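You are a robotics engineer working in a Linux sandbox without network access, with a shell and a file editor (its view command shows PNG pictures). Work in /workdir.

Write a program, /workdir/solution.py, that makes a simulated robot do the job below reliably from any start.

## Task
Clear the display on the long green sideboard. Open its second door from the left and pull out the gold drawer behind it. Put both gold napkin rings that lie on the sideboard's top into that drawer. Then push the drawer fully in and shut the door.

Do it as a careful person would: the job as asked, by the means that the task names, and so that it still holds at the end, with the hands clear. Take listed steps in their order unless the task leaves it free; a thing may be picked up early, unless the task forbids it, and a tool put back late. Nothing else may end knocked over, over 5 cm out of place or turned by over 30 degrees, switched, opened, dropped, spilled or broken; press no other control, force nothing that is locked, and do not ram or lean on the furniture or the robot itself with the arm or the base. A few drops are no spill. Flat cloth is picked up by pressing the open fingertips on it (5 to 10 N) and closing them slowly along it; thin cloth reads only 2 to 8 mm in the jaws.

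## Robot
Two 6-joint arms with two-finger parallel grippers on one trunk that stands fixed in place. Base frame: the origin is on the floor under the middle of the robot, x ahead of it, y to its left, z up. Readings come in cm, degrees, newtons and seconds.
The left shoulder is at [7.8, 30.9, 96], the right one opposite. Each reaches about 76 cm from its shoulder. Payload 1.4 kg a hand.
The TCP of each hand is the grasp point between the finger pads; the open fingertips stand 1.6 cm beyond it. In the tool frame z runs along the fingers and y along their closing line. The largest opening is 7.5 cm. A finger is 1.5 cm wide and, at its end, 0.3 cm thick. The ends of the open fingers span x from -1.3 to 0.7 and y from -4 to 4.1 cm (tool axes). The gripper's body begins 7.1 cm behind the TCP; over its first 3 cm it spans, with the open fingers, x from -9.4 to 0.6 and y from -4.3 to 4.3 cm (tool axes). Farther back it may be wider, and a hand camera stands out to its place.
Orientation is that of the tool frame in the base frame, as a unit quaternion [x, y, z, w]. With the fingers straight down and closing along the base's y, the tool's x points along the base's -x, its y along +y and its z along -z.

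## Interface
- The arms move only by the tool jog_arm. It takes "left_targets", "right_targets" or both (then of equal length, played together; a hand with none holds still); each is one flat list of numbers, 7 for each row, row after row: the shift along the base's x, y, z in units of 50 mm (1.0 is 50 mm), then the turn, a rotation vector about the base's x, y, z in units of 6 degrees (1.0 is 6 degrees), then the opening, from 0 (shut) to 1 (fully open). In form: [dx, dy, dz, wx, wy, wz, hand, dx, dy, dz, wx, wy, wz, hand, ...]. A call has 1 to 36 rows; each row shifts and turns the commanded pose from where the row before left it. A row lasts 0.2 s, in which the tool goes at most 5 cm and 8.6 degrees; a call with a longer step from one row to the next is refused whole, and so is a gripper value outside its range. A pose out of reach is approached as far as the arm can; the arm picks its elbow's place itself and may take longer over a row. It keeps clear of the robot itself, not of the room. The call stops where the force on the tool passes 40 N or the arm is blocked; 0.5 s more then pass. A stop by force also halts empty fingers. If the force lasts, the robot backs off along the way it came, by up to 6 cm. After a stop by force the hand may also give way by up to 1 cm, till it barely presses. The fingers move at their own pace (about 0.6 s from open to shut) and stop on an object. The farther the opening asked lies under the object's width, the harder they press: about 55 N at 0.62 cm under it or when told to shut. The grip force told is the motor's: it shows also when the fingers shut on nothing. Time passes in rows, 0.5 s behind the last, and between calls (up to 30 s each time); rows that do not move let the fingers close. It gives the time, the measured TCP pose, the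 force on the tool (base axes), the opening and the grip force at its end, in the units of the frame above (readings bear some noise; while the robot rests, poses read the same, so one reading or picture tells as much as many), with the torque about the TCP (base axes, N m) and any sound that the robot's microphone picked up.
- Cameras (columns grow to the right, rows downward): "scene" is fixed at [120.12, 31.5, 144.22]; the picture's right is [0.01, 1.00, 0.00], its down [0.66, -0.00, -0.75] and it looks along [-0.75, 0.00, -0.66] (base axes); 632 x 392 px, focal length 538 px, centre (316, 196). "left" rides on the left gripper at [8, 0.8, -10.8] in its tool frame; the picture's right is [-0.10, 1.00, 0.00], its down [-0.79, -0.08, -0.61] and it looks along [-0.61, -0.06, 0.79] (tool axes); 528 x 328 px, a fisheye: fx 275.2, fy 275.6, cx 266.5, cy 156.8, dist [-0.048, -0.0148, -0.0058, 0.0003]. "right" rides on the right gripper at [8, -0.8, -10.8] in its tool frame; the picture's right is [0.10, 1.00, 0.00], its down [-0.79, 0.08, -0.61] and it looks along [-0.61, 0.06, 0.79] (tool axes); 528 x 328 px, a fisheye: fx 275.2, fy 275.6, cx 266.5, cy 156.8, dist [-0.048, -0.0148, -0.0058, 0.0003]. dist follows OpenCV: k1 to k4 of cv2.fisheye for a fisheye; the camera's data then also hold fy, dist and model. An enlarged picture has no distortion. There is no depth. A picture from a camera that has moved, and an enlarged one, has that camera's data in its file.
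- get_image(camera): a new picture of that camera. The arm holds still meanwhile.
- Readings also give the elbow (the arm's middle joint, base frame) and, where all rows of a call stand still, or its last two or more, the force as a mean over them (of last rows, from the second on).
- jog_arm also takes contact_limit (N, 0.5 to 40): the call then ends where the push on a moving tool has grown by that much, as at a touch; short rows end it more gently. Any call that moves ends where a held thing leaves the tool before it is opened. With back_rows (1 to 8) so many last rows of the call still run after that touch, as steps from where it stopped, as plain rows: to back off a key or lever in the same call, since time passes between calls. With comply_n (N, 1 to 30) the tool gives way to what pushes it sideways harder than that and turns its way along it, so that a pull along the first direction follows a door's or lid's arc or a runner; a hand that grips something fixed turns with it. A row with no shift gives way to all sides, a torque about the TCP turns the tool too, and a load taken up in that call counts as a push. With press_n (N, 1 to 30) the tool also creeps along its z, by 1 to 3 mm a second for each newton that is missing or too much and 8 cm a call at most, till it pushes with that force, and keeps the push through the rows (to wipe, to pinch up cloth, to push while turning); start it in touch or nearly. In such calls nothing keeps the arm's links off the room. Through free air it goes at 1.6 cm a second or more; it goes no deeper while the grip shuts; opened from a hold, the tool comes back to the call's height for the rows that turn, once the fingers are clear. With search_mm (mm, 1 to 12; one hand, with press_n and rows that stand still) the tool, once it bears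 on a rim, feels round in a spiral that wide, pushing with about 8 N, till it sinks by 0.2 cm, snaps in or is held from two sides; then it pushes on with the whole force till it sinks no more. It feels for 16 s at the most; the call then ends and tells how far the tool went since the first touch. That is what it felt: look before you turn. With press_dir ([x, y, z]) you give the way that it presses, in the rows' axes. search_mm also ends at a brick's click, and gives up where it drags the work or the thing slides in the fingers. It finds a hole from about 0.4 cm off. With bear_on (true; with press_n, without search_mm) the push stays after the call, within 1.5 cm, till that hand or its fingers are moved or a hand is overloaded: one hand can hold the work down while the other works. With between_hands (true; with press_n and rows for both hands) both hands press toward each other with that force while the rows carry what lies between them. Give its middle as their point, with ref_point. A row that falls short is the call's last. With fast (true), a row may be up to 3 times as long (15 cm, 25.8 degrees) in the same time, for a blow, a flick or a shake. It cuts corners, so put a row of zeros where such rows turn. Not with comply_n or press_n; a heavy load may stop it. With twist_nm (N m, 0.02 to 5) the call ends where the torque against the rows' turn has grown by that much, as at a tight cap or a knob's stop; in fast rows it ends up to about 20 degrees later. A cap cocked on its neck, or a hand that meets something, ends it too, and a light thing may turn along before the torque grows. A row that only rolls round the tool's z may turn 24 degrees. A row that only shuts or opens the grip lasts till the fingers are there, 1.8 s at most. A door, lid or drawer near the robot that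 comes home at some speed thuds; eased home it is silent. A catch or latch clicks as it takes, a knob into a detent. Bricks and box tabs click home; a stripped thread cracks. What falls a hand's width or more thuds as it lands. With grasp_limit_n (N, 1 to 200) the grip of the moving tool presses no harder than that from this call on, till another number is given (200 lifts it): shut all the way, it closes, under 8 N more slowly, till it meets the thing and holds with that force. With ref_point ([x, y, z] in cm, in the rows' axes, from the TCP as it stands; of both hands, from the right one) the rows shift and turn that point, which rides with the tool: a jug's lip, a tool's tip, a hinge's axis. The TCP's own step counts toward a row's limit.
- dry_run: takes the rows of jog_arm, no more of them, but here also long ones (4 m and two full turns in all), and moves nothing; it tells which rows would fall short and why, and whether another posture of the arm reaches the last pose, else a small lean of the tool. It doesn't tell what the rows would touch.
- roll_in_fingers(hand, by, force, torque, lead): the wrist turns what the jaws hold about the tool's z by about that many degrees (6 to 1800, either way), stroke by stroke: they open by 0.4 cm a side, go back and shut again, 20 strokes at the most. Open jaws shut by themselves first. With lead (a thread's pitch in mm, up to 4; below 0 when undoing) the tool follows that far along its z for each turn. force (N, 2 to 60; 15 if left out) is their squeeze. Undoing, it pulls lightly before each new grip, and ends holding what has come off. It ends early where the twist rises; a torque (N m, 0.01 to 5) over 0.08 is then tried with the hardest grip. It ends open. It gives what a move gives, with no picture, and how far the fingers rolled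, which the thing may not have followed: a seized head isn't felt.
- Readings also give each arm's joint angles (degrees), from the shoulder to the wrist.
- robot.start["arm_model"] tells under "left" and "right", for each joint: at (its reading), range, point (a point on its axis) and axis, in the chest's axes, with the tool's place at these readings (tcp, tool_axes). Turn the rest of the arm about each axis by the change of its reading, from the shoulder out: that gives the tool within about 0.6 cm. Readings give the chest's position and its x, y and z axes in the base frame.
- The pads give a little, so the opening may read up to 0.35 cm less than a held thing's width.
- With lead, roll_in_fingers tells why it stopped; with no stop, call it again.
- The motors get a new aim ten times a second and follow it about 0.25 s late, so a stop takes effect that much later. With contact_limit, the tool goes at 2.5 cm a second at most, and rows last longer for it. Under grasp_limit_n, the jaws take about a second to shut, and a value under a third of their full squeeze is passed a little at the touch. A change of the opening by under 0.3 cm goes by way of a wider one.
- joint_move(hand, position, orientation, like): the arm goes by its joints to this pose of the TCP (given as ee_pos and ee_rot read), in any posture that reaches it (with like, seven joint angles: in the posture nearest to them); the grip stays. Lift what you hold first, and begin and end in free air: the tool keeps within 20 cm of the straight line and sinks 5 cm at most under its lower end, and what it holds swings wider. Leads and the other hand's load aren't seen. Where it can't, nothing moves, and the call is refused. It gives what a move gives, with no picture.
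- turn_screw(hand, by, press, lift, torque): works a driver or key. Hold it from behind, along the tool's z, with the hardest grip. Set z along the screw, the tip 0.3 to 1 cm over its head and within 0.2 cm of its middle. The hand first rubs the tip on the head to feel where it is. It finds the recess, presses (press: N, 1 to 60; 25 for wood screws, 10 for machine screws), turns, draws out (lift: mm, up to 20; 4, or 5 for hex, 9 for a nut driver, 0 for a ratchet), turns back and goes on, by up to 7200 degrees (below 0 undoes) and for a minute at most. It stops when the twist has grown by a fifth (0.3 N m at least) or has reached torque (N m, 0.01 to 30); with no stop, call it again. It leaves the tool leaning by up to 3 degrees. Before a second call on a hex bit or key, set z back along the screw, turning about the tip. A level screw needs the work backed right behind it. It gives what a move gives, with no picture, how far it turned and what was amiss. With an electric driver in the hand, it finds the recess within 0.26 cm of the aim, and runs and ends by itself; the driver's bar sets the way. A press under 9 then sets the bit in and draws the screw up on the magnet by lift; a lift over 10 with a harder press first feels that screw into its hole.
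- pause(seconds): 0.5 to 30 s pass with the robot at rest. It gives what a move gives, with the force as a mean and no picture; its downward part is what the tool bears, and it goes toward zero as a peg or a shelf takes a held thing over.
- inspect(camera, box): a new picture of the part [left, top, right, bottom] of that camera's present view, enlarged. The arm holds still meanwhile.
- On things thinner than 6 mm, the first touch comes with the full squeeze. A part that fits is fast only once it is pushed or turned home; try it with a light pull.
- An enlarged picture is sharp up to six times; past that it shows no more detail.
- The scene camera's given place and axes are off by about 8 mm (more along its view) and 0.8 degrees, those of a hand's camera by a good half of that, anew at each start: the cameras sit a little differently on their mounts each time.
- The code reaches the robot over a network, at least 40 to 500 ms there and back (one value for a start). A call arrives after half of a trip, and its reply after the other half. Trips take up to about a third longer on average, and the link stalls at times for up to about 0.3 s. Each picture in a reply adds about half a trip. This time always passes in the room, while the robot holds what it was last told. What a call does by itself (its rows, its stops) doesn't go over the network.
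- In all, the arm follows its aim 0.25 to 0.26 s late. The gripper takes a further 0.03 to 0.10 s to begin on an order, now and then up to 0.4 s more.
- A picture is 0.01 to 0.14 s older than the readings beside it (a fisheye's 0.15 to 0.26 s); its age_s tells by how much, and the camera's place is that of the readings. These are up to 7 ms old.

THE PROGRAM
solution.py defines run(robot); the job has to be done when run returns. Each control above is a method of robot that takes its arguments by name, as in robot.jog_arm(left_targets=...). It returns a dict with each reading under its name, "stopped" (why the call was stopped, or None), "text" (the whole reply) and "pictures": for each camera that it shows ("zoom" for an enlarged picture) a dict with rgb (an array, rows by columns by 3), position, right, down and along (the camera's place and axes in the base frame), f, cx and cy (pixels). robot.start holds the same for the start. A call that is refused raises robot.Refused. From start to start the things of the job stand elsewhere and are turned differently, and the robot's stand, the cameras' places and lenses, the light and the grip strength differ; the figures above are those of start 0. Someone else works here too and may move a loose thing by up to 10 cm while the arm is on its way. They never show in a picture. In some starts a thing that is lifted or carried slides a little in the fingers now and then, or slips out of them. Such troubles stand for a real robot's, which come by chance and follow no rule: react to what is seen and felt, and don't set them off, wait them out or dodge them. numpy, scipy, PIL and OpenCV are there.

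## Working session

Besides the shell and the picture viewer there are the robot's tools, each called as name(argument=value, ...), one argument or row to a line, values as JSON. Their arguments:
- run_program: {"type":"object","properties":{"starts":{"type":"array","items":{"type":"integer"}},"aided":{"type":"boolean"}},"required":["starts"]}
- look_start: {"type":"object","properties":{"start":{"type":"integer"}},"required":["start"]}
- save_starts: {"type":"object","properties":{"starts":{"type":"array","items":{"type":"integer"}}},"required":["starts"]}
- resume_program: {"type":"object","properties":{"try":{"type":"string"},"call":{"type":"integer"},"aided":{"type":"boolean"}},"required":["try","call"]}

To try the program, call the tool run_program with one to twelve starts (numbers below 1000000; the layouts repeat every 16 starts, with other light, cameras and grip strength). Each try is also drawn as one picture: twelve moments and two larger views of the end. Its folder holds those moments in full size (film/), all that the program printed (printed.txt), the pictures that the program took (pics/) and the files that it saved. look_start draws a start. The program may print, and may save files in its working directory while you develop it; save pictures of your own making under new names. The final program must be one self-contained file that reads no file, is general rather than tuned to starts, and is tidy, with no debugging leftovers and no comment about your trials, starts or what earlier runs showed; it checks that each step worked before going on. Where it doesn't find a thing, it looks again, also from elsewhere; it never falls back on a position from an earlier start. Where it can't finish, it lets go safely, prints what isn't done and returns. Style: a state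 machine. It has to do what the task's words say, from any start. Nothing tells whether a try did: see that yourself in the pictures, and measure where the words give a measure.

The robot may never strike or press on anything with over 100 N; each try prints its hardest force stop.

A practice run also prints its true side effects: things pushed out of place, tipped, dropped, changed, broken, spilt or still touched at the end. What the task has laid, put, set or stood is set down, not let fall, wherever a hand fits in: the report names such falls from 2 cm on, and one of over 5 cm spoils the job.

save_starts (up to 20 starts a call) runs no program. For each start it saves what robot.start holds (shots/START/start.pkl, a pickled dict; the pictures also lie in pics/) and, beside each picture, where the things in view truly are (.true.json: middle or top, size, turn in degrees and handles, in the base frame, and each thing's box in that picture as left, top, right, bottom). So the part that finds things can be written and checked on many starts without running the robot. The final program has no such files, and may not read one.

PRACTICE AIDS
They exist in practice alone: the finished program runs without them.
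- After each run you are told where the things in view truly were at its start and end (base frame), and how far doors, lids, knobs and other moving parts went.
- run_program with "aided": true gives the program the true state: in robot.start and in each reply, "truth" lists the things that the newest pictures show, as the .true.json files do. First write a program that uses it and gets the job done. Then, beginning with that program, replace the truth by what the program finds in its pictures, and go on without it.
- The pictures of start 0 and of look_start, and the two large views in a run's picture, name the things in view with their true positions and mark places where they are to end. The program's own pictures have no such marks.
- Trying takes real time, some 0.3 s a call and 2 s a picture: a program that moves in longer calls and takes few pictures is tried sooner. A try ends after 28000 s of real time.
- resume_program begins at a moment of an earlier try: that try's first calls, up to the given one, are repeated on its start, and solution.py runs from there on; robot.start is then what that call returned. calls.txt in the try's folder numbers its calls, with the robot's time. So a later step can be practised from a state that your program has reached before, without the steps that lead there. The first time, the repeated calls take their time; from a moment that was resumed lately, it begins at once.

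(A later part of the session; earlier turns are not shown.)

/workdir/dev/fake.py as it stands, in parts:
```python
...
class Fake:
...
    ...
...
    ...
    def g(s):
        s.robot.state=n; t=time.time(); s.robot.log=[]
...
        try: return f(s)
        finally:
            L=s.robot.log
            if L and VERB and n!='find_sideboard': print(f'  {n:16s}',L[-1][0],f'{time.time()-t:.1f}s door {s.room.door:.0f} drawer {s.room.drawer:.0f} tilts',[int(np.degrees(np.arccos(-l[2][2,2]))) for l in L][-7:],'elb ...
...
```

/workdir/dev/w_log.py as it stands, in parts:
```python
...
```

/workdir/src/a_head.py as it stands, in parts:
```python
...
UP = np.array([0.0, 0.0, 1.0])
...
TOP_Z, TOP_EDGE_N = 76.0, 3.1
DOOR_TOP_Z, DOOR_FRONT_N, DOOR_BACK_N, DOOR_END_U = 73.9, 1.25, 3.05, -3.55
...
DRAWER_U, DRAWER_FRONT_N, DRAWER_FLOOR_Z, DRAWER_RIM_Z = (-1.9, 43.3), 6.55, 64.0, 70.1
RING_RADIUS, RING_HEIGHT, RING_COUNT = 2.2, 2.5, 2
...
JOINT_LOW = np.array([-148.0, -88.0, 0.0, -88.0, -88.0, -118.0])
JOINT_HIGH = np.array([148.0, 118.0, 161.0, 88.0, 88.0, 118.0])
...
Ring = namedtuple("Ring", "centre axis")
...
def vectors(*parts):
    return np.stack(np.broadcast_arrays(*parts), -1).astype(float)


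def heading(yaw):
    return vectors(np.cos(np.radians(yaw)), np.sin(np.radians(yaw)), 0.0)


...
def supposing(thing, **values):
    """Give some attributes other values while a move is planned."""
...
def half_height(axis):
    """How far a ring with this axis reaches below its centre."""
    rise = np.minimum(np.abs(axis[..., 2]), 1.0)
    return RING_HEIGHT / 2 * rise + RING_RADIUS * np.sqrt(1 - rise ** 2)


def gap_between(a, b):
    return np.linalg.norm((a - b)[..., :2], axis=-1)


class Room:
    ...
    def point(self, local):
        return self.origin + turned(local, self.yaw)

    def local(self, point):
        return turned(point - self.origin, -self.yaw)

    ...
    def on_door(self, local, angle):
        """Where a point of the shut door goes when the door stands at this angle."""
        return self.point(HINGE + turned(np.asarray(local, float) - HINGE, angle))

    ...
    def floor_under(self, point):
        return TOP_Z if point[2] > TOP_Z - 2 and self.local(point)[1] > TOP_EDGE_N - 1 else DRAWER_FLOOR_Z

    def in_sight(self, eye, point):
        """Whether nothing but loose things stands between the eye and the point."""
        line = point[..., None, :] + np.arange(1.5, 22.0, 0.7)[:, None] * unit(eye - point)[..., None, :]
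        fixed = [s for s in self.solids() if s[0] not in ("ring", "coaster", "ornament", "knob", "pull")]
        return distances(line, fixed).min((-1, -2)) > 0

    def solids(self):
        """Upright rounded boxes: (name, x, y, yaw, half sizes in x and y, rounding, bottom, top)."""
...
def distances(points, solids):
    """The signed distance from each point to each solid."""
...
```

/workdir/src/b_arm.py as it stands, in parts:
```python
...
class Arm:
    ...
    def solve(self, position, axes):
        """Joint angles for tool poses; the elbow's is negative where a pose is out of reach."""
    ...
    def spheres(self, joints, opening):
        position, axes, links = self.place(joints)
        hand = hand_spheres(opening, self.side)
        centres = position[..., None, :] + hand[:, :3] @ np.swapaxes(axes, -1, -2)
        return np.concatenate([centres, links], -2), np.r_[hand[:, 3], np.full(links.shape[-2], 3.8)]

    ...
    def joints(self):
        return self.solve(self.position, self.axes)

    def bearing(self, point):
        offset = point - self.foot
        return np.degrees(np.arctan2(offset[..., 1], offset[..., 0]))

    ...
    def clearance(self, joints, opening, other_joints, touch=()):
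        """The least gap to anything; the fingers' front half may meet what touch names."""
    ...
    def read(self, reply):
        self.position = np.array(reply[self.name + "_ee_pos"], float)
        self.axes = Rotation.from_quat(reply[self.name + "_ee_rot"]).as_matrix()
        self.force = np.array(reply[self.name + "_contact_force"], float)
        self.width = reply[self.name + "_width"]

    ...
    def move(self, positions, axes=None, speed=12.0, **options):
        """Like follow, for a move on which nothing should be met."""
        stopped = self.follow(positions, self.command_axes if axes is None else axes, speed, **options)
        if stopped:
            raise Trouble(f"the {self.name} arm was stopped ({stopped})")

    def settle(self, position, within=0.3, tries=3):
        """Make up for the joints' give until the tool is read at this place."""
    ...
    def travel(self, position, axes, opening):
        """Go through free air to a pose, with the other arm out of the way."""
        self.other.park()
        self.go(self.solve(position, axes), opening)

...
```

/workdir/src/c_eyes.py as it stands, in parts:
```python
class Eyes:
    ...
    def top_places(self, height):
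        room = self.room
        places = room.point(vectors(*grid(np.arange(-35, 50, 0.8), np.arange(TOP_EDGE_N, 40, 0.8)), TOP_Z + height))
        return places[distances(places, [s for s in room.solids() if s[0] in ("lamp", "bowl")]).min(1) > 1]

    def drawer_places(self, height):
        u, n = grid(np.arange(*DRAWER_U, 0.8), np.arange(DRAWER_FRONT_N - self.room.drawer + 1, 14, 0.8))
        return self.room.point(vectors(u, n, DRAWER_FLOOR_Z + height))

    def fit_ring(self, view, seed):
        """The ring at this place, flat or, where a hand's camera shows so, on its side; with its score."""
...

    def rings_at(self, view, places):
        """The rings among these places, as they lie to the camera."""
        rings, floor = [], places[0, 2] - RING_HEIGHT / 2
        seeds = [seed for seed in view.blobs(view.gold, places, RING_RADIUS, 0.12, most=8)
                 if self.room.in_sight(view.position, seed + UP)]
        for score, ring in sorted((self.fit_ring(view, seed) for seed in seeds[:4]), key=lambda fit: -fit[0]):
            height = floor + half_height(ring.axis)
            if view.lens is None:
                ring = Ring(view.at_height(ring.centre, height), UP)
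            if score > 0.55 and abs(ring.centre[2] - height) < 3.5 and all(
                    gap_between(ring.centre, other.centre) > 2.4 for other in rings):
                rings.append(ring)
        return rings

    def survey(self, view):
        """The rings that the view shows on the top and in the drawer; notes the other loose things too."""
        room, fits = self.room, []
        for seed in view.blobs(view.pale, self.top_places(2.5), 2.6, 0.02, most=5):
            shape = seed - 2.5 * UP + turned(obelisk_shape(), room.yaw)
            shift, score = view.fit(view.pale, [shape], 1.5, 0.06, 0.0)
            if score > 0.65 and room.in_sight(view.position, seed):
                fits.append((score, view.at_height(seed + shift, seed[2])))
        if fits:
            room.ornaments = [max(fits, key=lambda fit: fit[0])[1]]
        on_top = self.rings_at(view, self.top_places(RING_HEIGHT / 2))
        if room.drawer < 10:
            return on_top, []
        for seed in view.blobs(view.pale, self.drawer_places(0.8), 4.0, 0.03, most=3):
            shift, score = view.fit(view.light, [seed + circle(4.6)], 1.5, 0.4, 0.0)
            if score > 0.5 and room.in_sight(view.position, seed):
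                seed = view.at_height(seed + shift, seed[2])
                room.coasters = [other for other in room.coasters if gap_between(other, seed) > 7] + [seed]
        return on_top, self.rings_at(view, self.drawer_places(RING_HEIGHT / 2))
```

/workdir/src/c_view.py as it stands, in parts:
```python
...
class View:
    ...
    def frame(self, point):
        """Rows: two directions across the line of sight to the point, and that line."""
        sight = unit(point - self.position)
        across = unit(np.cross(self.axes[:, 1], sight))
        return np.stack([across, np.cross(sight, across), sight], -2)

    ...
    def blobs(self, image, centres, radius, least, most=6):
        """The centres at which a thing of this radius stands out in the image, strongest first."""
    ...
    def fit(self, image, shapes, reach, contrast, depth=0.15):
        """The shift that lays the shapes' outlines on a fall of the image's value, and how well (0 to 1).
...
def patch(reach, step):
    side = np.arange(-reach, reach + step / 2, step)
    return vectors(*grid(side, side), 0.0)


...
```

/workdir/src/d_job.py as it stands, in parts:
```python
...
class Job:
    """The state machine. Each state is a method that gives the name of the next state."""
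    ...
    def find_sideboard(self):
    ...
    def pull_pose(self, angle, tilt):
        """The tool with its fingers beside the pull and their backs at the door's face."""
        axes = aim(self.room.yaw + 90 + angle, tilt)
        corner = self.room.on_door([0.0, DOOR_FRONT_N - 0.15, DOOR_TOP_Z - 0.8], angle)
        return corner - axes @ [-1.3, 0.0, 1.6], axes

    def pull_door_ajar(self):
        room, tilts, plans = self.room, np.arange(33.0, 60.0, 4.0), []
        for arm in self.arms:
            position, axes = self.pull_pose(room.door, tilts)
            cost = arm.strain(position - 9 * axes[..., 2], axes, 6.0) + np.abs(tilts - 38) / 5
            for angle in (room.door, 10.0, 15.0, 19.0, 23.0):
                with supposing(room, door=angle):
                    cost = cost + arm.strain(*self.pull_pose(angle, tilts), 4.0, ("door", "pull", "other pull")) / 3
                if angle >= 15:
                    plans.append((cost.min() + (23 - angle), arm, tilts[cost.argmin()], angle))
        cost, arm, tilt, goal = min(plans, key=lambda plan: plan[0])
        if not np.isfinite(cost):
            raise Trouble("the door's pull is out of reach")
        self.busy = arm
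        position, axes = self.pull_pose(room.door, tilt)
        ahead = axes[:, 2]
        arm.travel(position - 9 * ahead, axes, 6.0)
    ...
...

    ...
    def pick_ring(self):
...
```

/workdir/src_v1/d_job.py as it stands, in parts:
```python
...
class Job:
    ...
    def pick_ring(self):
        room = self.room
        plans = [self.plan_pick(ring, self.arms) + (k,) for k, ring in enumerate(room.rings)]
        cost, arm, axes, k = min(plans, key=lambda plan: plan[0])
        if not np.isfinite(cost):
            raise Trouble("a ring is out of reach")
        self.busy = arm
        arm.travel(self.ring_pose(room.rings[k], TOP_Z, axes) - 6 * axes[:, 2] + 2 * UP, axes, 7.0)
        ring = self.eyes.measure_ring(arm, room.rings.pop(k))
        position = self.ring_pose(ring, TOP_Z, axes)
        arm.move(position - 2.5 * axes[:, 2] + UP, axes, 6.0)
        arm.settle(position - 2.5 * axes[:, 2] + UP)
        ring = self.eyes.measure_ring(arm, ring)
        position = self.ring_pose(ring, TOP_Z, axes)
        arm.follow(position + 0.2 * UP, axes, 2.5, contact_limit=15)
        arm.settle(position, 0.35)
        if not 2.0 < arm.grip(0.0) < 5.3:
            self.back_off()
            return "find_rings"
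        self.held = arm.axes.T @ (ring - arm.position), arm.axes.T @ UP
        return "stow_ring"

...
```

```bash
    def check_door(self):
        """Look at the door. If the fingers passed over it, they go deeper next time."""
        room, seen = self.room, self.eyes.measure_door()
        if self.door_before is not None and abs(seen - room.door) > 5 and abs(seen - self.door_before) < 5:
            self.deeper = min(self.deeper + 0.7, 2.1)
        self.door_before = None
        room.door = max((seen + room.door) / 2 if seen > 10 and abs(seen - room.door) < 4 else seen, 0.0)

    def check_door_open(self):
        self.check_door()
        if self.room.door < 10:
            return "pull_door_ajar"
        if self.room.door < self.widest_opening() - 4:
            return "swing_door_open"
        self.done.add("open the door")
        return "pull_drawer"

    def shut_door(self):
        self.push_door(0.0, -1)
        return "check_door_shut"

    def check_door_shut(self):
        self.check_door()
        if self.room.door > 0.8:
            return "shut_door"
        self.done.add("shut the door")
        return "end"

    # the drawer

    def knob_pose(self, drawn, axes):
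        """The tool with the knob's head between the ends of its pads."""
        return self.room.knob_at(drawn) - axes @ [-0.3, 0.0, 0.5]

    def plan_pull(self, stops):
        room, plans = self.room, []
        swing, tilt = grid(np.arange(-40, 41, 5), np.arange(55, 86, 5))
        axes = aim(room.yaw + 90 + swing, tilt)
        for arm in self.arms:
            costs = []
            for drawn in stops:
                with supposing(room, drawer=drawn):
                    costs.append(arm.strain(self.knob_pose(drawn, axes), axes, 3.0, ("knob", "drawer", "carcass"))
                                 + (swing / 25) ** 2)
            costs[0] += arm.strain(self.knob_pose(stops[0], axes) - 7 * axes[..., 2], axes, 4.5)
            costs[0] += np.where(abs(swing) > 25, np.inf, (swing / 10) ** 2 + ((tilt - 75) / 8) ** 2)
            joints = [arm.solve(self.knob_pose(drawn, axes), axes) for drawn in stops]
            chain, cost = cheapest_chain(costs, joints, 0.03)
            if len(chain) == len(stops):
                plans.append((cost, arm, axes[chain]))
        if not plans:
            raise Trouble("the drawer's knob is out of reach")
        return min(plans, key=lambda plan: plan[0])[1:]

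    def pull_drawer(self):
        room = self.room
        travel = np.clip(4.5 + 2.3 * np.tan(np.radians(min(room.door, 88.0))), 19.0, 24.0)
        if room.drawer > travel - 4:
            self.done.add("pull out the drawer")
            self.eyes.survey(self.eyes.look_at(room.drawer_middle(), room.yaw + 90))
            return "find_rings"
        stops = np.linspace(room.drawer, travel, 7)
        arm, axes = self.plan_pull(stops)
        self.busy, ahead = arm, axes[0][:, 2]
        position = self.knob_pose(stops[0], axes[0])
        arm.travel(position - 7 * ahead, axes[0], 4.5)
        for stand_off, within in ((3.5, 0.4), (1.2, 0.3)):
            knob = self.eyes.measure_knob(arm)
            if stand_off < 2 and self.knob_look is None:
                self.knob_look = arm, arm.position, axes[0], knob[1]
            room.knob = knob + [0.0, room.drawer, 0.0]
            position = self.knob_pose(stops[0], axes[0])
            arm.move(position - stand_off * ahead, axes[0], 5.0)
            arm.settle(position - stand_off * ahead, within)
        arm.follow(position + 0.7 * ahead, axes[0], 2.5, contact_limit=20)
        if not 0.6 < arm.grip(0.0) < 2.4:
            raise Trouble("the fingers missed the knob")
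        start = room.local(arm.position)[1]
        arm.follow(self.knob_pose(stops, axes)[1:], axes[1:], 4.0)
        room.drawer += start - room.local(arm.position)[1]
        arm.grip(4.5)
        arm.move(arm.position - 3.5 * arm.axes[:, 2], speed=5.0)
        drawn = room.knob[1] - self.eyes.measure_knob(arm)[1]
        if abs(drawn - room.drawer) > 2:
            room.drawer = max(drawn, 0.0)
        arm.move(arm.position + 8 * UP, speed=8.0)
        return "pull_drawer"

    def push_drawer(self):
        room, plans = self.room, []
        room.rings, room.stowed, room.coasters = [], [], []
        stops = np.linspace(room.drawer + 3, 0.0, 8)
        aside, swing, tilt = grid([-10, -6, 6, 10], np.arange(-45, 46, 15), np.arange(45, 86, 10))
        axes = aim(room.yaw + 90 + swing, tilt)

        def pose(drawn):
            spot = room.point(vectors(KNOB[0] + aside, DRAWER_FRONT_N - drawn, KNOB[2] - 0.6))
            return spot - axes @ [-0.5, 0.0, 1.7]

        for arm in self.arms:
            costs = []
            for drawn in stops:
                with supposing(room, drawer=min(drawn, room.drawer)):
                    costs.append(arm.strain(pose(drawn), axes, 0.0, ("drawer", "drawer floor", "carcass"))
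                                 + (swing / 30) ** 2 + ((tilt - 75) / 20) ** 2)
            costs[0] += arm.strain(pose(stops[0] + 3) + 3 * UP, axes, 0.0)
            for choice in np.unique(aside):
                chain, cost = cheapest_chain([np.where(aside == choice, c, np.inf) for c in costs],
                                             [arm.solve(pose(drawn), axes) for drawn in stops], 0.02)
                if len(chain) == len(stops):
                    plans.append((cost, arm, np.array([pose(d)[k] for d, k in zip(stops, chain)]), axes[chain]))
        if not plans:
            raise Trouble("the drawer's front is out of reach")
        _, arm, positions, axes = min(plans, key=lambda plan: plan[0])
        self.busy, inward = arm, heading(room.yaw + 90)
        arm.travel(positions[0] - 3 * inward + 3 * UP, axes[0], 0.0)
        arm.move(positions[0], axes[0], 5.0)
        arm.settle(positions[0], 0.5)
        try:
            arm.move(positions[1:-1], axes[1:-1], 3.5)
            arm.trim[2] += positions[-2, 2] - arm.position[2]
            self.press_home(arm, positions[-1], axes[-1], inward)
        finally:
            room.drawer = np.clip(dot(positions[-1] - arm.position, inward), 0.0, room.drawer)
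        arm.move(arm.position - 6 * inward, speed=6.0)
        return "check_drawer_in"

    def check_drawer_in(self):
        """The knob must be seen as far in as it was before the drawer was pulled."""
        room, (arm, position, axes, shut) = self.room, self.knob_look
        self.busy, ahead = arm, axes[:, 2]
        position = position - room.drawer * heading(room.yaw + 90) * (room.drawer > 1.5)
        arm.travel(position - 3.5 * ahead, axes, 4.5)
        arm.move(position, axes, 5.0)
        arm.settle(position, 0.4)
        room.drawer = max(shut - self.eyes.measure_knob(arm)[1], 0.0)
        arm.move(position - 5 * ahead, axes, 8.0)
        if room.drawer > 0.9:
            return "push_drawer"
        self.done.add("push the drawer in")
        return "shut_door"

    # the rings

    def find_rings(self):
        """Look from one place after another, until a ring is found to pick up or both lie in the drawer."""
        room = self.room
        for view in self.eyes.viewpoints():
            on_top, inside = self.eyes.survey(view)
            strays = [ring for ring in inside
                      if all(gap_between(ring.centre, other.centre) > 3.6 for other in room.stowed)]
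            room.rings = [self.on_floor(ring) for ring in on_top + strays]
            if room.rings:
                return "pick_ring"
            if len(inside) >= RING_COUNT:
                break
        else:
            if len(room.stowed) < RING_COUNT:
                print("a ring is not seen anywhere")
                return "push_drawer"
        self.done.add("put both rings into the drawer")
        return "push_drawer"

    def on_floor(self, ring):
        """The ring at the height at which it must truly lie."""
        height = self.room.floor_under(ring.centre) + half_height(ring.axis)
        return Ring(np.r_[ring.centre[:2], height], ring.axis)

    @staticmethod
    def ring_pose(ring, axes, short):
        """The tool with its pads on both sides of a ring and their ends just over the floor.

        At the end of the arm's reach it stays short of that, and so much higher.
        """
        height = ring.centre[2] - half_height(ring.axis) + 0.5 - 1.3 * axes[..., 2, 2] - 1.0 * axes[..., 2, 0]
        grasp = vectors(-0.3 - 0.5 * short, 0.0, 0.3 + short)
        return vectors(*ring.centre[:2], height) - (axes @ grasp[..., None])[..., 0]

    def plan_pick(self, ring):
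        """The cost of the best grasp of this ring, with its arm, the tool's axes and how short it stays."""
        room, plans = self.room, []
        swing, tilt, short = grid(np.arange(-90, 91, 10), np.arange(0, 70, 3), [0.0, 0.4, 0.8])
        with supposing(room, rings=[other for other in room.rings if other is not ring]):
            for arm in self.arms:
                axes = aim(arm.bearing(ring.centre) + swing, tilt)
                position = self.ring_pose(ring, axes, short)
                cost = arm.strain(position, axes, 6.8, ("top", "drawer floor", "coaster"))
                for away, opening in ((4 * UP, 5.0), (self.ring_stand_off(ring, axes), 6.8)):
                    cost += arm.strain(position + away, axes, opening) / 2
                cost += (swing / 40) ** 2 + 12 * short
                if ring.axis[2] > 0.5:
                    cost += ((tilt - 30) / 14) ** 2
                else:
                    cost += 200 * (axes[..., 1] @ ring.axis) ** 2 + np.minimum(tilt, abs(tilt - 60) + 6) / 2
                k = cost.argmin()
                plans.append((cost[k], ring, arm, axes[k], short[k]))
        return min(plans, key=lambda plan: plan[0])

    @staticmethod
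    def ring_stand_off(ring, axes):
        return (2.0 * UP - 6.0 * axes[..., 2]) if ring.centre[2] > TOP_Z else 9.0 * UP

    def measure_ring(self, arm, ring):
        """The ring as it lies to this hand, or None if it is no longer there."""
        room = self.room
        on_top, inside = self.eyes.survey(self.eyes.view(arm.name))
        near = sorted(on_top + inside, key=lambda seen: np.linalg.norm(seen.centre - ring.centre))
        if not near or np.linalg.norm(near[0].centre - ring.centre) > 4.0:
            return None
        others = [self.on_floor(other) for other in on_top if other is not near[0]]
        room.rings = others or room.rings
        return near[0]

    def pick_ring(self):
        room = self.room
        cost, ring, arm, axes, short = min(map(self.plan_pick, room.rings), key=lambda plan: plan[0])
        if not np.isfinite(cost):
            if ring.centre[2] > TOP_Z:
                raise Trouble("a ring is out of reach")
            print("a ring in the drawer cannot be reached to be set straight")
            room.stowed.append(ring)
            return "find_rings"
        self.busy, stand_off = arm, self.ring_stand_off(ring, axes)
        arm.travel(self.ring_pose(ring, axes, short) + stand_off, axes, 6.8)
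        room.rings = [other for other in room.rings if other is not ring]
        seen = self.measure_ring(arm, ring)
        if seen is None:
            return "find_rings"
        if gap_between(seen.centre, ring.centre) > 2.0 or abs(seen.axis @ ring.axis) < 0.9:
            room.rings = room.rings + [self.on_floor(seen)]
            return "pick_ring"
        position = self.ring_pose(seen, axes, short) + 0.45 * stand_off
        arm.move(position, axes, 6.0)
        arm.settle(position, 0.4)
        ring = self.measure_ring(arm, seen)
        if ring is None or gap_between(seen.centre, ring.centre) > 2.0:
            arm.retreat()
            return "find_rings"
        position = self.ring_pose(ring, axes, short)
        arm.follow(position, axes, 2.5, contact_limit=22)
        arm.settle(position, 0.4, 2)
        if np.linalg.norm(arm.position - position) > 1.3:
            raise Trouble("the fingers did not get around the ring")
        if not 2.0 < arm.grip(0.0) < 5.2:
            arm.grip(6.8)
            raise Trouble("the fingers missed the ring")
        self.held = Ring(arm.axes.T @ (ring.centre - arm.position) * [1, 0, 1], arm.axes.T @ ring.axis)
        return "stow_ring"

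    def plan_stow(self, arm):
        """A free place in the drawer, as the pose that sets the held ring down there as flat as can be."""
        room, held = self.room, self.held
        gripped = np.degrees(np.arccos(-arm.axes[2, 2]))
        u, depth, swing, tilt = grid(np.arange(11, 31, 2.5), np.arange(5, 14, 1.5), np.arange(-60, 61, 15),
                                     [t for t in gripped + np.arange(-60, 61, 10) if -8 < t < 66])
        spots = room.point(vectors(u, DRAWER_FRONT_N - room.drawer + depth, DRAWER_FLOOR_Z))
        axes = aim(arm.bearing(spots) + swing, tilt)
        spots[:, 2] += half_height(axes @ held.axis)
        positions = spots - axes @ held.centre
        above = positions + (TOP_Z + 4 - DRAWER_FLOOR_Z) * UP
        cost = arm.strain(positions + 0.4 * UP, axes, 6.0, ("drawer floor",))
        cost += (arm.strain(above, axes, 5.0) + arm.strain((positions + above) / 2, axes, 5.0)) / 2
        gaps = distances(spots, [s for s in room.solids() if s[0] in ("ring", "coaster", "drawer")]).min(1)
        gaps = np.minimum(gaps, TOP_EDGE_N - room.local(spots)[:, 1])
        cost += np.where(gaps > RING_RADIUS + 0.8, np.maximum(6.0 - gaps, 0) ** 2, np.inf)
        lean = np.degrees(np.arccos(np.minimum(np.abs(axes @ held.axis)[:, 2], 1.0)))
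        cost += (np.minimum(lean, 60) / 8) ** 2 + (swing / 40) ** 2 + gap_between(above, arm.position) / 15
        k = cost.argmin()
        if not np.isfinite(cost[k]):
            raise Trouble("no free place in the drawer is in reach")
        return spots[k], positions[k], axes[k]

    def plan_carry(self, arm, goal, goal_axes):
        """Poses that keep the ring low and over the top or the drawer, up to just above the goal."""
        room, plans = self.room, []
        u, n, z = room.local(arm.position)
        for lift in (4.0, 6.5, 9.0, 14.0, 17.0):
            corners = [arm.position + lift * UP, np.r_[goal[:2], z + lift]]
            if z > TOP_Z:
                corners.insert(1, room.point([np.clip(u, 6.0, 35.0), np.clip(n, 6.0, 12.0), z + lift]))
            share = np.r_[0.0, np.cumsum(np.linalg.norm(np.diff(corners, axis=0), axis=1) + 0.01)]
            t = np.linspace(0.0, 1.0, 15)
            positions = vectors(*(np.interp(t * share[-1], share, c) for c in np.transpose(corners)))
            turn = np.radians(turn_between(arm.axes, goal_axes))
            axes = Rotation.from_rotvec(np.outer(t, turn)).as_matrix() @ arm.axes
            joints = arm.solve(positions - 1.2 * UP, axes)
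            beyond = np.maximum(np.maximum(JOINT_LOW + 3 - joints, joints - JOINT_HIGH + 3), 0).max()
            gap = arm.clearance(joints, 4.4, arm.other.joints).min()
            plans.append((lift + 10 * max(1.5 - gap, 0) + beyond, positions, axes))
        return min(plans, key=lambda plan: plan[0])[1:]

    def stow_ring(self):
        arm = self.busy
        spot, goal, goal_axes = self.plan_stow(arm)
        positions, axes = self.plan_carry(arm, goal, goal_axes)
        arm.trim = np.zeros(3)
        arm.move(positions[0], axes[0], 6.0)
        arm.move(np.vstack([positions[1:], goal + 2 * UP]), np.concatenate([axes[1:], [goal_axes]]), 10.0)
        arm.settle(goal + 2 * UP, 0.7, 1)
        arm.follow(goal - 0.8 * UP, goal_axes, 2.5, contact_limit=15)
        if arm.position[2] > goal[2] + 1.0:
            arm.follow(goal - 1.2 * UP, goal_axes, 2.0, contact_limit=22)
        if arm.width < 1.5:
            raise Trouble("the ring slipped out of the fingers")
        arm.grip(arm.width + 1.6)
        self.held, self.last_spot = None, spot
        arm.move(goal + 11 * UP, goal_axes, 8.0)
        return "check_ring"

    def check_ring(self):
        """The ring must be seen where it was set down. One that stays on its side is left so in the end."""
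        _, inside = self.eyes.survey(self.eyes.look_at(self.last_spot))
        for ring in inside:
            if gap_between(ring.centre, self.last_spot) < 3.5:
                if ring.axis[2] > 0.5 or self.visits["check_ring"] > RING_COUNT + 1:
                    self.room.stowed.append(self.on_floor(ring))
                break
        return "find_rings"


def run(robot):
    Job(robot).run()
EOF
python3 - <<'EOF'
s=open('/workdir/src/a_head.py').read()
s=s.replace("from contextlib import contextmanager","from contextlib import contextmanager, suppress")
s=s.replace('''    def on_door(self''','''    def shift(self, by):
        """Put right a first estimate of the origin, and of what was seen along with it."""
        self.origin = self.origin + by
        self.rings = [Ring(centre + by, axis) for centre, axis in self.rings]
        self.ornaments = [centre + by for centre in self.ornaments]

    def on_door(self''')
open('/workdir/src/a_head.py','w').write(s)
s=open('/workdir/src/b_arm.py').read()
s=s.replace('''            reply = self.robot.jog_arm(**{self.name + "_targets": flat}, **options)
''','''            try:
                reply = self.robot.jog_arm(**{self.name + "_targets": flat}, **options)
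            except self.robot.Refused as refusal:
                raise Trouble(f"a move was refused ({refusal})")
''')
s=s.replace('''    def go(self, joints, opening):
        positions''','''    def go(self, joints, opening):
        positions''')
open('/workdir/src/b_arm.py','w').write(s)
EOF
cat > dev/mk.sh <<'EOF'
#!/bin/bash
cd /workdir
case $1 in
 dev) cat src/a_head.py src/b_arm.py src/c_view.py src/c_eyes.py src/d_job.py dev/w_log.py $2 > solution.py;;
 final) cat src/a_head.py src/b_arm.py src/c_view.py src/c_eyes.py src/d_job.py > solution.py;;
esac
python3 -c "import ast;ast.parse(open('solution.py').read())"
EOF
cat > dev/w_log.py <<'EOF'

# ======== dev wrapper: logging
import pickle as _pk, time as _tm, traceback as _tb, builtins as _bi, copy as _cp
np.set_printoptions(precision=2, suppress=True, linewidth=200)
_LOG=[]
def _log(*a):
    with open('log.txt','a') as f: f.write(' '.join(map(str,a)).replace('array','').replace('np.float64','').replace('np.float32','')+'\n')
def print(*a): _log('!!',*a); _bi.print(*a)
def _plain(room):
    d=dict(vars(room)); d['rings']=[tuple(r) for r in room.rings]; d['stowed']=[tuple(r) for r in room.stowed]; return _cp.deepcopy(d)
class _Spy:
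    def __init__(s,r): s._r=r; s.start=r.start; s.Refused=getattr(r,'Refused',Exception); s.truth={}; s.last=r.start; s.n=0; s.label=''; s.take(r.start)
    def take(s,o):
        if 'left_ee_pos' in o: s.last=o
        for n in {t['name'] for t in o.get('truth',[]) or []}: s.truth[n]=[t for t in o['truth'] if t['name']==n]
    def __getattr__(s,k):
        f=getattr(s._r,k)
        def g(**kw):
            o=f(**kw); s.n+=1; s.take(o)
            if k=='jog_arm':
                a='left' if 'left_targets' in kw else 'right'
                ex=[l for l in o['text'].split('\n') if l and not l.startswith(('left_','right_','time','chest','left joints','right joints','stops so far'))]
                s.pending=(o,a,len(kw[a+'_targets'])//7,ex)
            if k in('get_image','inspect'):
                for c,p in o['pictures'].items():
                    d={kk:v for kk,v in p.items() if kk!='rgb'}
                    _pk.dump(dict(pic=d,png=cv2.imencode('.png',p['rgb'])[1],cam=kw['camera'],label=s.label,truth=o.get('truth'),alltruth=dict(s.truth),state={kk:v for kk,v in s.last.items() if kk not in('pictures','truth','text')},
                        room=_plain(_J.room),scene_origin=_J.eyes.scene_origin),open(f'v{s.n:03d}_{s.label}.pkl','wb'))
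            return o
        return g
_send=Arm.send
def _send2(s,rows,**kw):
    st=_send(s,rows,**kw); o,a,n,ex=s.robot.pending; r=s.room
    loc=(lambda p:r.local(p)) if r.origin is not None else (lambda p:p)
    _log(f"  #{s.robot.n} {o['time']:.0f}s {a[0]} n={len(rows)}",loc(s.position).round(1),'lag',turned(s.position-s.command,-r.yaw).round(1),'F',turned(s.force,-r.yaw).round(0),'w',s.width,'t%.0f'%np.degrees(np.arccos(-s.axes[2,2])),'e%.0f'%s.joints[2],[e[:110] for e in ex] or '')
    return st
Arm.send=_send2
def _true(s):
    tr=s.robot.truth; return [tr[n][0]['now'] for n in('second sideboard door','coaster drawer') if n in tr]
def _wrap(cls,name):
    f=getattr(cls,name)
    def g(s,*a,**k):
        t=_tm.process_time()
        if cls is Job: _log('==',name,f'#{s.robot.n}'); s.robot.label=name
        out='raised'
        try: out=f(s,*a,**k); return out
        finally:
            R=s.room
            if cls is Job: _log('   end',name,f'cpu {_tm.process_time()-t:.1f}','door %.1f drawer %.1f'%(R.door,R.drawer),'true',_true(s))
            elif name=='survey' and out!='raised':
                _log(f' -- survey #{s.robot.n}',[[(R.local(r.centre).round(1),'flat' if r.axis[2]>.5 else 'SIDE %.0f'%(np.degrees(np.arctan2(r.axis[1],r.axis[0]))-R.yaw)) for r in l] for l in out],'orn',[R.local(o)[:2].round() for o in R.ornaments],'co',[R.local(o)[:2].round() for o in R.coasters],'TRUE',[R.local(np.array(t['centre'])).round(1) for t in s.robot.truth.get('napkin ring',[])])
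            else: _log(f' -- {name} #{s.robot.n}',out,_true(s) if name=='door_angle' else (R.origin,R.yaw) if name in('find_front','measure_pulls') else '')
    setattr(cls,name,g)
for _n in Job.STATES: _wrap(Job,_n)
for _n in 'find_front measure_pulls door_angle measure_knob survey'.split(): _wrap(Eyes,_n)
def run(robot):
    global _J
    _J=Job(_Spy(robot))
    try: _J.run()
    except Exception: print(_tb.format_exc()[-900:])
EOF
python3 - <<'EOF'
s=open('/workdir/dev/vis.py').read()
s=s.replace("r=Room(); vars(r).update(d['room']); d['R']=r","r=Room(); vars(r).update(d['room']); d['R']=r\n    if 'scene_origin' in d: r.rings=[Ring(*x) for x in r.rings]; r.stowed=[Ring(*x) for x in r.stowed]")
open('/workdir/dev/vis.py','w').write(s)
EOF
cat > dev/fake.py <<'EOF'
# kinematic dry run of the planners with a perfect fake robot
import pickle,json,sys,time,numpy as np
src=''.join(open(f).read() for f in ['src/a_head.py','src/b_arm.py','src/c_view.py','src/c_eyes.py','src/d_job.py']); exec(src)
np.set_printoptions(precision=1, suppress=True, linewidth=200)
class Fake:
    Refused=RuntimeError
    def __init__(s,st): s.start=st; s.s={k:v for k,v in st.items()}; s.state=''; s.log=[]
    def jog_arm(s,**kw):
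        a='left' if 'left_targets' in kw else 'right'; rows=np.reshape(kw[a+'_targets'],(-1,7)); arm=J.arms[a=='right']
        p=np.array(s.s[a+'_ee_pos']);R=Rotation.from_quat(s.s[a+'_ee_rot']); Q=[]
        for r in rows:
            assert np.linalg.norm(r[:3])<=1 and np.linalg.norm(r[3:6])<=8.6/6
            p=p+5*r[:3];R=Rotation.from_rotvec(np.radians(6*r[3:6]))*R; Q.append(arm.solve(p,R.as_matrix()))
        Q=np.array(Q); m=np.minimum(Q-JOINT_LOW,JOINT_HIGH-Q).min(0)
        if (m<[1,1,3,1,1,1]).any(): print('     !! margin',s.state,a,m)
        w=rows[-1,6]*7.5
        if w==0: w={'pull_door_ajar':3.4,'pull_drawer':1.7,'pick_ring':4.3,'stow_ring':4.3}.get(s.state,0)
        s.s[a+'_ee_pos']=p;s.s[a+'_ee_rot']=R.as_quat();s.s[a+'_width']=w; s.log.append((a,Q[-1],R.as_matrix()))
        return dict(s.s,stopped=None,text='')
Real=Eyes
class Eyes(Real):
    def view(s,c): return None
    def find_front(s,c): s.room.origin=ORG*[1,1,0]+np.r_[RNG.normal(size=2)*NOISE,0]; s.room.yaw=YAW+RNG.normal()*NOISE; s.room.ornaments=list(ORN); return True
    def measure_pulls(s,arm): return np.zeros(3)
    def door_angle(s,v): return s.room.door
    def measure_knob(s,arm): return KNOB-[0,s.room.drawer if s.robot.state!='check_drawer_in' else 0,0]
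    def survey(s,v):
        if s.robot.state=='check_ring':
            k=np.argmin([np.linalg.norm(r.centre-J.picked) for r in RINGS]); RINGS[k]=Ring(J.last_spot,UP)
        s.room.coasters=[s.room.point([u,17.8-s.room.drawer,64.4]) for u in (4.8,36.6)] if s.room.drawer>5 else []
        return [r for r in RINGS if r.centre[2]>75],[r for r in RINGS if r.centre[2]<75]
Job.press_home=staticmethod(lambda arm,position,axes,push: arm.follow(position,axes))
def wrap(n):
    f=getattr(Job,n)
    def g(s):
        s.robot.state=n; t=time.time(); s.robot.log=[]
        if n=='stow_ring': s.picked=s.busy.position
        try: return f(s)
        finally:
            L=s.robot.log
            if L and VERB and n!='find_sideboard': print(f'  {n:16s}',L[-1][0],f'{time.time()-t:.1f}s door {s.room.door:.0f} drawer {s.room.drawer:.0f} tilts',[int(np.degrees(np.arccos(-l[2][2,2]))) for l in L][-7:],'elbow min %.0f'%min(l[1][2] for l in L))
    setattr(Job,n,g)
for n in Job.STATES: wrap(n)
import os
VERB=int(os.environ.get('V',0)); NOISE=float(os.environ.get('N',0)); RNG=np.random.default_rng(int(os.environ.get('S',0)))
def setup(k):
    global ORG,YAW,RINGS,ORN
    st=pickle.load(open(f'shots/{k}/start.pkl','rb')); T={}
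    for c in ['scene','left','right']:
        for t in json.load(open(f'shots/{k}/pics/000_{c}.true.json'))['things']: T[(t['name'],tuple(t['centre']))]=t
    d=[t for t in T.values() if 'second' in t['name']][0]; ORG=np.array(d['handles'][0]); YAW=float(np.round(np.degrees(np.arctan2(*(np.array(d['pivot'])-ORG)[[1,0]]))/45)*45)
    RINGS=[Ring(np.array(t['centre']),UP) for t in T.values() if 'ring' in t['name']]; ORN=[np.array(t['centre']) for t in T.values() if 'obel' in t['name']]
    if k%16==10: ORN=[ORG*[1,1,0]+turned([-10,23,78.],YAW)]
    return st
if __name__=='__main__':
  for k in map(int,sys.argv[1:]):
    st=setup(k); print('start',k,end=' '); J=Job(Fake(st)); J.run()
EOF
V=1 python3 dev/fake.py 10 0
```

```text
start 10   pull_door_ajar   left 0.1s door 23 drawer 0 tilts [37, 37, 37, 37, 37, 37, 37] elbow min 56
  check_door_open  left 0.1s door 23 drawer 0 tilts [10] elbow min 68
  swing_door_open  left 2.8s door 90 drawer 0 tilts [25, 15, 15, 25, 35, 35, 35] elbow min 52
  check_door_open  left 0.1s door 90 drawer 0 tilts [19] elbow min 37
  pull_drawer      right 0.4s door 90 drawer 25 tilts [80, 80, 80, 54, 54, 54, 54] elbow min 22
  pull_drawer      right 0.0s door 90 drawer 25 tilts [20] elbow min 42
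  pick_ring        left 0.1s door 90 drawer 25 tilts [2, 69, 69, 69, 69] elbow min 27
  stow_ring        left 0.4s door 90 drawer 25 tilts [69, 49, 49, 49, 49] elbow min 29
  check_ring       left 0.0s door 90 drawer 25 tilts [20] elbow min 59
  pick_ring        left 0.1s door 90 drawer 25 tilts [63, 63, 63, 63] elbow min 18
  stow_ring        left 0.4s door 90 drawer 25 tilts [63, 53, 53, 53, 53] elbow min 20
  check_ring       left 0.0s door 90 drawer 25 tilts [20] elbow min 40
  push_drawer      left 0.3s door 90 drawer 0 tilts [55, 55, 65, 75, 75] elbow min 46
  check_drawer_in  right 0.2s door 90 drawer 0 tilts [2, 80, 80, 80] elbow min 49
  shut_door        right 3.4s door 0 drawer 0 tilts [25, 25, 35, 60, 71, 71, 71] elbow min 69
  check_door_shut  right 0.3s door 0 drawer 0 tilts [40] elbow min 36
The job is done.
start 0   pull_door_ajar   left 0.1s door 23 drawer 0 tilts [36, 36, 36, 37, 37, 37, 37] elbow min 84/workdir/dev/fake.py:41: RuntimeWarning: invalid value encountered in arccos
  if L and VERB and n!='find_sideboard': print(f'  {n:16s}',L[-1][0],f'{time.time()-t:.1f}s door {s.room.door:.0f} drawer {s.room.drawer:.0f} tilts',[int(np.degrees(np.arccos(-l[2][2,2]))) for l in L][-7:],'elbow min %.0f'%min(l[1][2] for l in L))
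Traceback (most recent call last):
  File "/workdir/dev/fake.py", line 57, in <module>
    st=setup(k); print('start',k,end=' '); J=Job(Fake(st)); J.run()
                                                            ~~~~~^^
  File "<string>", line 884, in run
  File "/workdir/dev/fake.py", line 41, in g
    if L and VERB and n!='find_sideboard': print(f'  {n:16s}',L[-1][0],f'{time.time()-t:.1f}s door {s.room.door:.0f} drawer {s.room.drawer:.0f} tilts',[int(np.degrees(np.arccos(-l[2][2,2]))) for l in L][-7:],'elbow min %.0f'%min(l[1][2] for l in L))
                                                                                                                                                        ~~~^^^^^^^^^^^^^^^^^^^^^^^^^^^^^^^^^^^
ValueError: cannot convert float NaN to integer
```

```bash
cd /workdir && python3 - <<'EOF'
s=open('src/d_job.py').read()
s=s.replace("gripped = np.degrees(np.arccos(-arm.axes[2, 2]))","gripped = np.degrees(np.arctan2(-arm.axes[2, 0], -arm.axes[2, 2]))")
a=s.index("    def measure_ring(self, arm, ring):"); b=s.index("    def pick_ring(self):")
s=s[:a]+s[b:]
s=s.replace("self.measure_ring(","self.eyes.measure_ring(")
a=s.index("    def on_floor(self, ring):"); b=s.index("    @staticmethod\n    def ring_pose")
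s=s[:a]+s[b:]
s=s.replace("self.on_floor(","self.room.on_floor(").replace("[self.room.on_floor(ring) for ring in on_top + strays]","[room.on_floor(ring) for ring in on_top + strays]").replace("room.rings + [self.room.on_floor(seen)]","room.rings + [room.on_floor(seen)]")
open('src/d_job.py','w').write(s)
s=open('src/a_head.py').read()
s=s.replace('''    def in_sight(self''','''    def on_floor(self, ring):
        """The ring at the height at which it must truly lie."""
        return Ring(np.r_[ring.centre[:2], self.floor_under(ring.centre) + half_height(ring.axis)], ring.axis)

    def in_sight(self''')
s=s.replace("return TOP_Z if point[2] > TOP_Z - 2 and self.local(point)[1] > TOP_EDGE_N - 1 else DRAWER_FLOOR_Z","return TOP_Z if point[2] > DRAWER_RIM_Z + 2 and self.local(point)[1] > TOP_EDGE_N - 1 else DRAWER_FLOOR_Z")
open('src/a_head.py','w').write(s)
s=open('src/c_eyes.py').read()
s=s.replace('''    def rings_at(self, view, places):
        """The rings among these places, as they lie to the camera."""
        rings, floor = [], places[0, 2] - RING_HEIGHT / 2
        seeds = [seed for seed in view.blobs(view.gold, places, RING_RADIUS, 0.12, most=8)
                 if self.room.in_sight(view.position, seed + UP)]
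        for score, ring in sorted((self.fit_ring(view, seed) for seed in seeds[:4]), key=lambda fit: -fit[0]):
''','''    def rings_at(self, view, seeds, floor):
        """The rings that are seen at these places on a floor, as they lie to the camera."""
        rings = []
        for score, ring in sorted((self.fit_ring(view, seed) for seed in seeds[:4]), key=lambda fit: -fit[0]):
''')
s=s.replace('''    def survey(self, view):
        """The rings that the view shows on the top and in the drawer; notes the other loose things too."""
        room, fits = self.room, []
''','''    def rings_among(self, view, places):
        seeds = view.blobs(view.gold, places, RING_RADIUS, 0.12, most=8)
        seeds = [seed for seed in seeds if self.room.in_sight(view.position, seed + UP)]
        return self.rings_at(view, seeds, places[0, 2] - RING_HEIGHT / 2)

    def measure_ring(self, arm, ring):
        """The ring as it lies to this hand, or None if it is no longer there."""
        room, view = self.room, self.view(arm.name)
        seeds = view.blobs(view.gold, ring.centre + patch(3.5, 0.35) @ view.frame(ring.centre), RING_RADIUS, 0.1, most=2)
        near = [seen for seen in self.rings_at(view, seeds, room.floor_under(ring.centre))
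                if gap_between(seen.centre, ring.centre) < 4.0]
        self.note_ornament(view)
        return min(near, key=lambda seen: gap_between(seen.centre, ring.centre), default=None)

    def note_ornament(self, view):
        room, fits = self.room, []
''')
s=s.replace('''        on_top = self.rings_at(view, self.top_places(RING_HEIGHT / 2))
        if room.drawer < 10:
            return on_top, []
        for seed''','''
    def note_coasters(self, view):
        room = self.room
        for seed''')
s=s.replace('''        return on_top, self.rings_at(view, self.drawer_places(RING_HEIGHT / 2))
''','''
    def survey(self, view):
        """The rings that the view shows on the top and in the drawer; notes the other loose things too."""
        self.note_ornament(view)
        on_top = self.rings_among(view, self.top_places(RING_HEIGHT / 2))
        if self.room.drawer < 10:
            return on_top, []
        self.note_coasters(view)
        return on_top, self.rings_among(view, self.drawer_places(RING_HEIGHT / 2))
''')
open('src/c_eyes.py','w').write(s)
s=open('dev/fake.py').read()
s=s.replace("np.arccos(-l[2][2,2])","np.arctan2(-l[2][2,0],-l[2][2,2])").replace("    def door_angle(","    def measure_ring(s,arm,ring): return ring\n    def door_angle(")
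open('dev/fake.py','w').write(s)
s=open('dev/w_log.py').read()
s=s.replace("            else: _log(f' -- {name}","""            elif name=='measure_ring' and out not in('raised',None): _log(f' -- ring #{s.robot.n}',R.local(out.centre).round(1),out.axis.round(1),'orn',[R.local(o)[:2].round() for o in R.ornaments],'TRUE',[R.local(np.array(t['centre'])).round(1) for t in s.robot.truth.get('napkin ring',[])])
            else: _log(f' -- {name}""").replace("measure_knob survey","measure_knob survey measure_ring").replace("out not in('raised',None)","isinstance(out,Ring)")
open('dev/w_log.py','w').write(s)
EOF
(N=0.5 python3 dev/fake.py 0 1 2 3 4 5 6 7 > /tmp/a.txt 2>&1 &  N=0.5 python3 dev/fake.py 8 9 10 11 12 13 14 31 > /tmp/b.txt 2>&1; wait); cat /tmp/a.txt /tmp/b.txt | cut -c1-200 | head -60
```

```text
start 0 The job is done.
start 1 The job is done.
start 2 The job is done.
start 3      !! margin check_drawer_in right [117.4  37.8  64.3   0.5  72.4 115.2]
The job is done.
start 4      !! margin check_drawer_in right [119.1  37.9  64.3   1.   66.  113.9]
The job is done.
start 5 The job is done.
start 6 The job is done.
start 7 The job is done.
start 8 The job is done.
start 9 pull_door_ajar: the door's pull is out of reach
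pull_door_ajar: the door's pull is out of reach
pull_door_ajar: the door's pull is out of reach
pull_door_ajar: the door's pull is out of reach
pull_door_ajar: the door's pull is out of reach
Not done: open the door; pull out the drawer; put both rings into the drawer; push the drawer in; shut the door
start 10      !! margin stow_ring left [114.2  29.8  -3.6  65.9  59.5  93.9]
The job is done.
start 11 The job is done.
start 12 The job is done.
start 13 The job is done.
start 14 The job is done.
start 31 The job is done.
```

```bash
cd /workdir && cat > dev/t9.py <<'EOF'
import sys; sys.argv=['x']; __name__='x'
exec(open('dev/fake.py').read())
st=setup(9); J=Job(Fake(st)); J.find_sideboard(); arm=J.arms[0]; room=J.room
for tilt in (25,29,33,37,41,45,53):
    out=[]
    for ang,so in ((0,9),(0,7),(0,5),(0,0),(10,0),(15,0),(19,0),(23,0)):
        p,a=J.pull_pose(float(ang),float(tilt)); p=p-so*a[:,2]; q=arm.solve(p,a); m=np.minimum(q-JOINT_LOW,JOINT_HIGH-q)
        with supposing(room,door=float(ang)):
            c,r=arm.spheres(q,4.0); S=[s for s in room.solids() if s[0] not in('door','pull','other pull') ]; g=distances(c,S)-r[:,None]; i,j=np.unravel_index(g.argmin(),g.shape)
        out.append(f'{m.min():.0f}j{m.argmin()} {g.min():.1f}{S[j][0][:3]}{i}')
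    print(tilt,' | '.join(out))
EOF
python3 dev/t9.py
```

```text
25 38j2 7.8rob23 | 36j2 6.1top8 | 35j2 4.5top8 | 34j2 0.9oth25 | 23j5 7.9rob31 | 8j5 8.7rob31 | -2j5 9.7rob31 | -11j5 10.8rob31
29 36j2 7.7rob23 | 35j2 6.4top8 | 34j2 4.6oth24 | 33j2 0.9oth25 | 20j5 8.0rob31 | 5j5 8.9rob31 | -5j5 9.9rob31 | -14j5 11.1rob31
33 35j2 7.5rob23 | 34j2 6.6oth24 | 33j2 4.6oth24 | 32j2 1.0oth25 | 16j5 8.2rob31 | 2j5 9.1rob31 | -9j5 10.1rob31 | -17j5 11.4rob31
37 32j5 7.4rob23 | 33j2 6.6oth24 | 32j2 4.7oth24 | 31j2 1.0oth25 | 13j5 8.3rob31 | -2j5 9.3rob31 | -12j5 10.4rob31 | -20j5 11.7rob31
41 28j5 7.4rob23 | 32j5 6.7oth24 | 31j2 4.7oth24 | 30j2 1.0oth25 | 9j5 8.4rob31 | -6j5 9.5rob31 | -15j5 10.6rob31 | -23j5 12.0rob31
45 22j5 7.4rob23 | 27j5 6.7oth24 | 32j2 4.8oth24 | 30j2 1.1oth25 | 5j5 8.6rob31 | -10j5 9.7rob31 | -19j5 10.9rob31 | -26j5 12.3rob31
53 11j5 7.4rob23 | 17j5 6.8oth24 | 23j5 4.9oth24 | 30j2 1.1oth24 | -4j5 8.8rob31 | -18j5 10.1rob31 | -26j5 11.4rob31 | -32j5 12.9rob31
```

```bash
cd /workdir && python3 - <<'EOF'
s=open('src/d_job.py').read()
s=s.replace('''        corner = self.room.on_door([0.0, DOOR_FRONT_N - 0.15, DOOR_TOP_Z - 0.8], angle)
''','''        gap = 0.15 + 0.015 * np.maximum(36.0 - tilt, 0.0)
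        corner = self.room.on_door(vectors(0.0, DOOR_FRONT_N - gap, DOOR_TOP_Z - 0.8), angle)
''')
s=s.replace("np.arange(33.0, 60.0, 4.0)","np.arange(17.0, 60.0, 4.0)").replace("for angle in (room.door, 10.0, 15.0, 19.0, 23.0):","for angle in (room.door, 13.0, 16.0, 19.0, 23.0):").replace("if angle >= 15:","if angle >= 13:")
s=s.replace('''        arm.travel(position - 3.5 * ahead, axes, 4.5)
        arm.move(position, axes, 5.0)
        arm.settle(position, 0.4)
        room.drawer = max(shut - self.eyes.measure_knob(arm)[1], 0.0)
        arm.move(position - 5 * ahead, axes, 8.0)
''','''        arm.travel(position - 3 * ahead, axes, 4.5)
        arm.move(position, axes, 5.0)
        arm.settle(position, 0.4)
        room.drawer = max(shut - self.eyes.measure_knob(arm)[1], 0.0)
        arm.move(position - 3 * ahead, axes, 6.0)
''')
s=s.replace('''            corners = [arm.position + lift * UP, np.r_[goal[:2], z + lift]]
''','''            corners = [arm.position + lift * UP + inward, np.r_[goal[:2], z + lift]]
''').replace('''        u, n, z = room.local(arm.position)
        for lift''','''        u, n, z = room.local(arm.position)
        inward = -heading(arm.bearing(arm.position)) * (arm.joints[2] < 30)
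        for lift''')
s=s.replace('''            joints = arm.solve(positions - 1.2 * UP, axes)
            beyond = np.maximum(np.maximum(JOINT_LOW + 3 - joints, joints - JOINT_HIGH + 3), 0).max()
            gap = arm.clearance(joints, 4.4, arm.other.joints).min()
''','''            joints = arm.solve(positions - 1.2 * UP, axes)
            beyond = np.maximum(np.maximum(JOINT_LOW + 3 - joints, joints - JOINT_HIGH + 3), 0).max()
            gap = arm.clearance(joints, 4.4, arm.other.joints).min()
''')
open('src/d_job.py','w').write(s)
EOF
V=1 N=0.5 python3 dev/fake.py 9 10 2>&1 | cut -c1-170;  for s in 1 2 3; do S=$s N=0.7 python3 dev/fake.py 9 10 2>&1 | cut -c1-170; done
```

```text
start 9   pull_door_ajar   left 0.1s door 16 drawer 0 tilts [25, 25, 25, 25, 24, 24, 24] elbow min 109
  check_door_open  left 0.1s door 16 drawer 0 tilts [0] elbow min 104
  swing_door_open  left 2.7s door 90 drawer 0 tilts [14, 14, 24, 44, 70, 70, 70] elbow min 44
  check_door_open  left 0.0s door 90 drawer 0 tilts [40] elbow min 32
  pull_drawer      left 0.1s door 90 drawer 25 tilts [79, 79, 79, 64, 64, 64, 64] elbow min 66
  pull_drawer      left 0.1s door 90 drawer 25 tilts [0] elbow min 56
  pick_ring        left 0.9s door 90 drawer 25 tilts [30, 29, 29, 29] elbow min 101
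  stow_ring        left 0.6s door 90 drawer 25 tilts [29, 29, 29, 29, 29] elbow min 98
  check_ring       left 0.0s door 90 drawer 25 tilts [10] elbow min 82
  pick_ring        left 0.2s door 90 drawer 25 tilts [33, 32, 32, 32] elbow min 112
  stow_ring        left 0.6s door 90 drawer 25 tilts [32, 32, 32, 32, 32] elbow min 80
  check_ring       left 0.0s door 90 drawer 25 tilts [10] elbow min 54
  push_drawer      left 0.2s door 90 drawer 0 tilts [85, 84, 84, 84, 84] elbow min 64
  check_drawer_in  left 0.5s door 90 drawer 0 tilts [80, 79, 79] elbow min 68
  shut_door        left 4.4s door 0 drawer 0 tilts [45, 25, 5, 5, 5, 5, 5] elbow min 16
  check_door_shut  left 0.4s door 0 drawer 0 tilts [0] elbow min 93
The job is done.
start 10   pull_door_ajar   left 0.1s door 23 drawer 0 tilts [37, 37, 37, 37, 37, 37, 37] elbow min 55
  check_door_open  left 0.1s door 23 drawer 0 tilts [10] elbow min 67
  swing_door_open  left 2.7s door 90 drawer 0 tilts [25, 15, 15, 25, 35, 35, 35] elbow min 51
  check_door_open  left 0.1s door 90 drawer 0 tilts [19] elbow min 35
  pull_drawer      right 0.6s door 90 drawer 25 tilts [79, 79, 79, 55, 55, 55, 55] elbow min 23
  pull_drawer      right 0.0s door 90 drawer 25 tilts [20] elbow min 42
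  pick_ring        left 0.1s door 90 drawer 25 tilts [2, 69, 69, 69, 69] elbow min 27
  stow_ring        left 0.3s door 90 drawer 25 tilts [69, 49, 49, 49, 49] elbow min 37
  check_ring       left 0.0s door 90 drawer 25 tilts [20] elbow min 58
  pick_ring        left 0.1s door 90 drawer 25 tilts [63, 63, 63, 63] elbow min 18
  stow_ring        left 0.4s door 90 drawer 25 tilts [63, 53, 53, 53, 53] elbow min 30
  check_ring       left 0.0s door 90 drawer 25 tilts [20] elbow min 38
  push_drawer      left 0.2s door 90 drawer 0 tilts [55, 55, 65, 75, 75] elbow min 45
  check_drawer_in  right 0.2s door 90 drawer 0 tilts [2, 80, 80, 80] elbow min 49
  shut_door        right 2.6s door 0 drawer 0 tilts [25, 25, 35, 60, 71, 71, 71] elbow min 69
  check_door_shut  right 0.5s door 0 drawer 0 tilts [40] elbow min 37
The job is done.
start 9 The job is done.
start 10 The job is done.
start 9 The job is done.
start 10 The job is done.
start 9 The job is done.
start 10      !! margin stow_ring left [118.1  30.9  -6.8  56.9  61.3  93. ]
The job is done.
```

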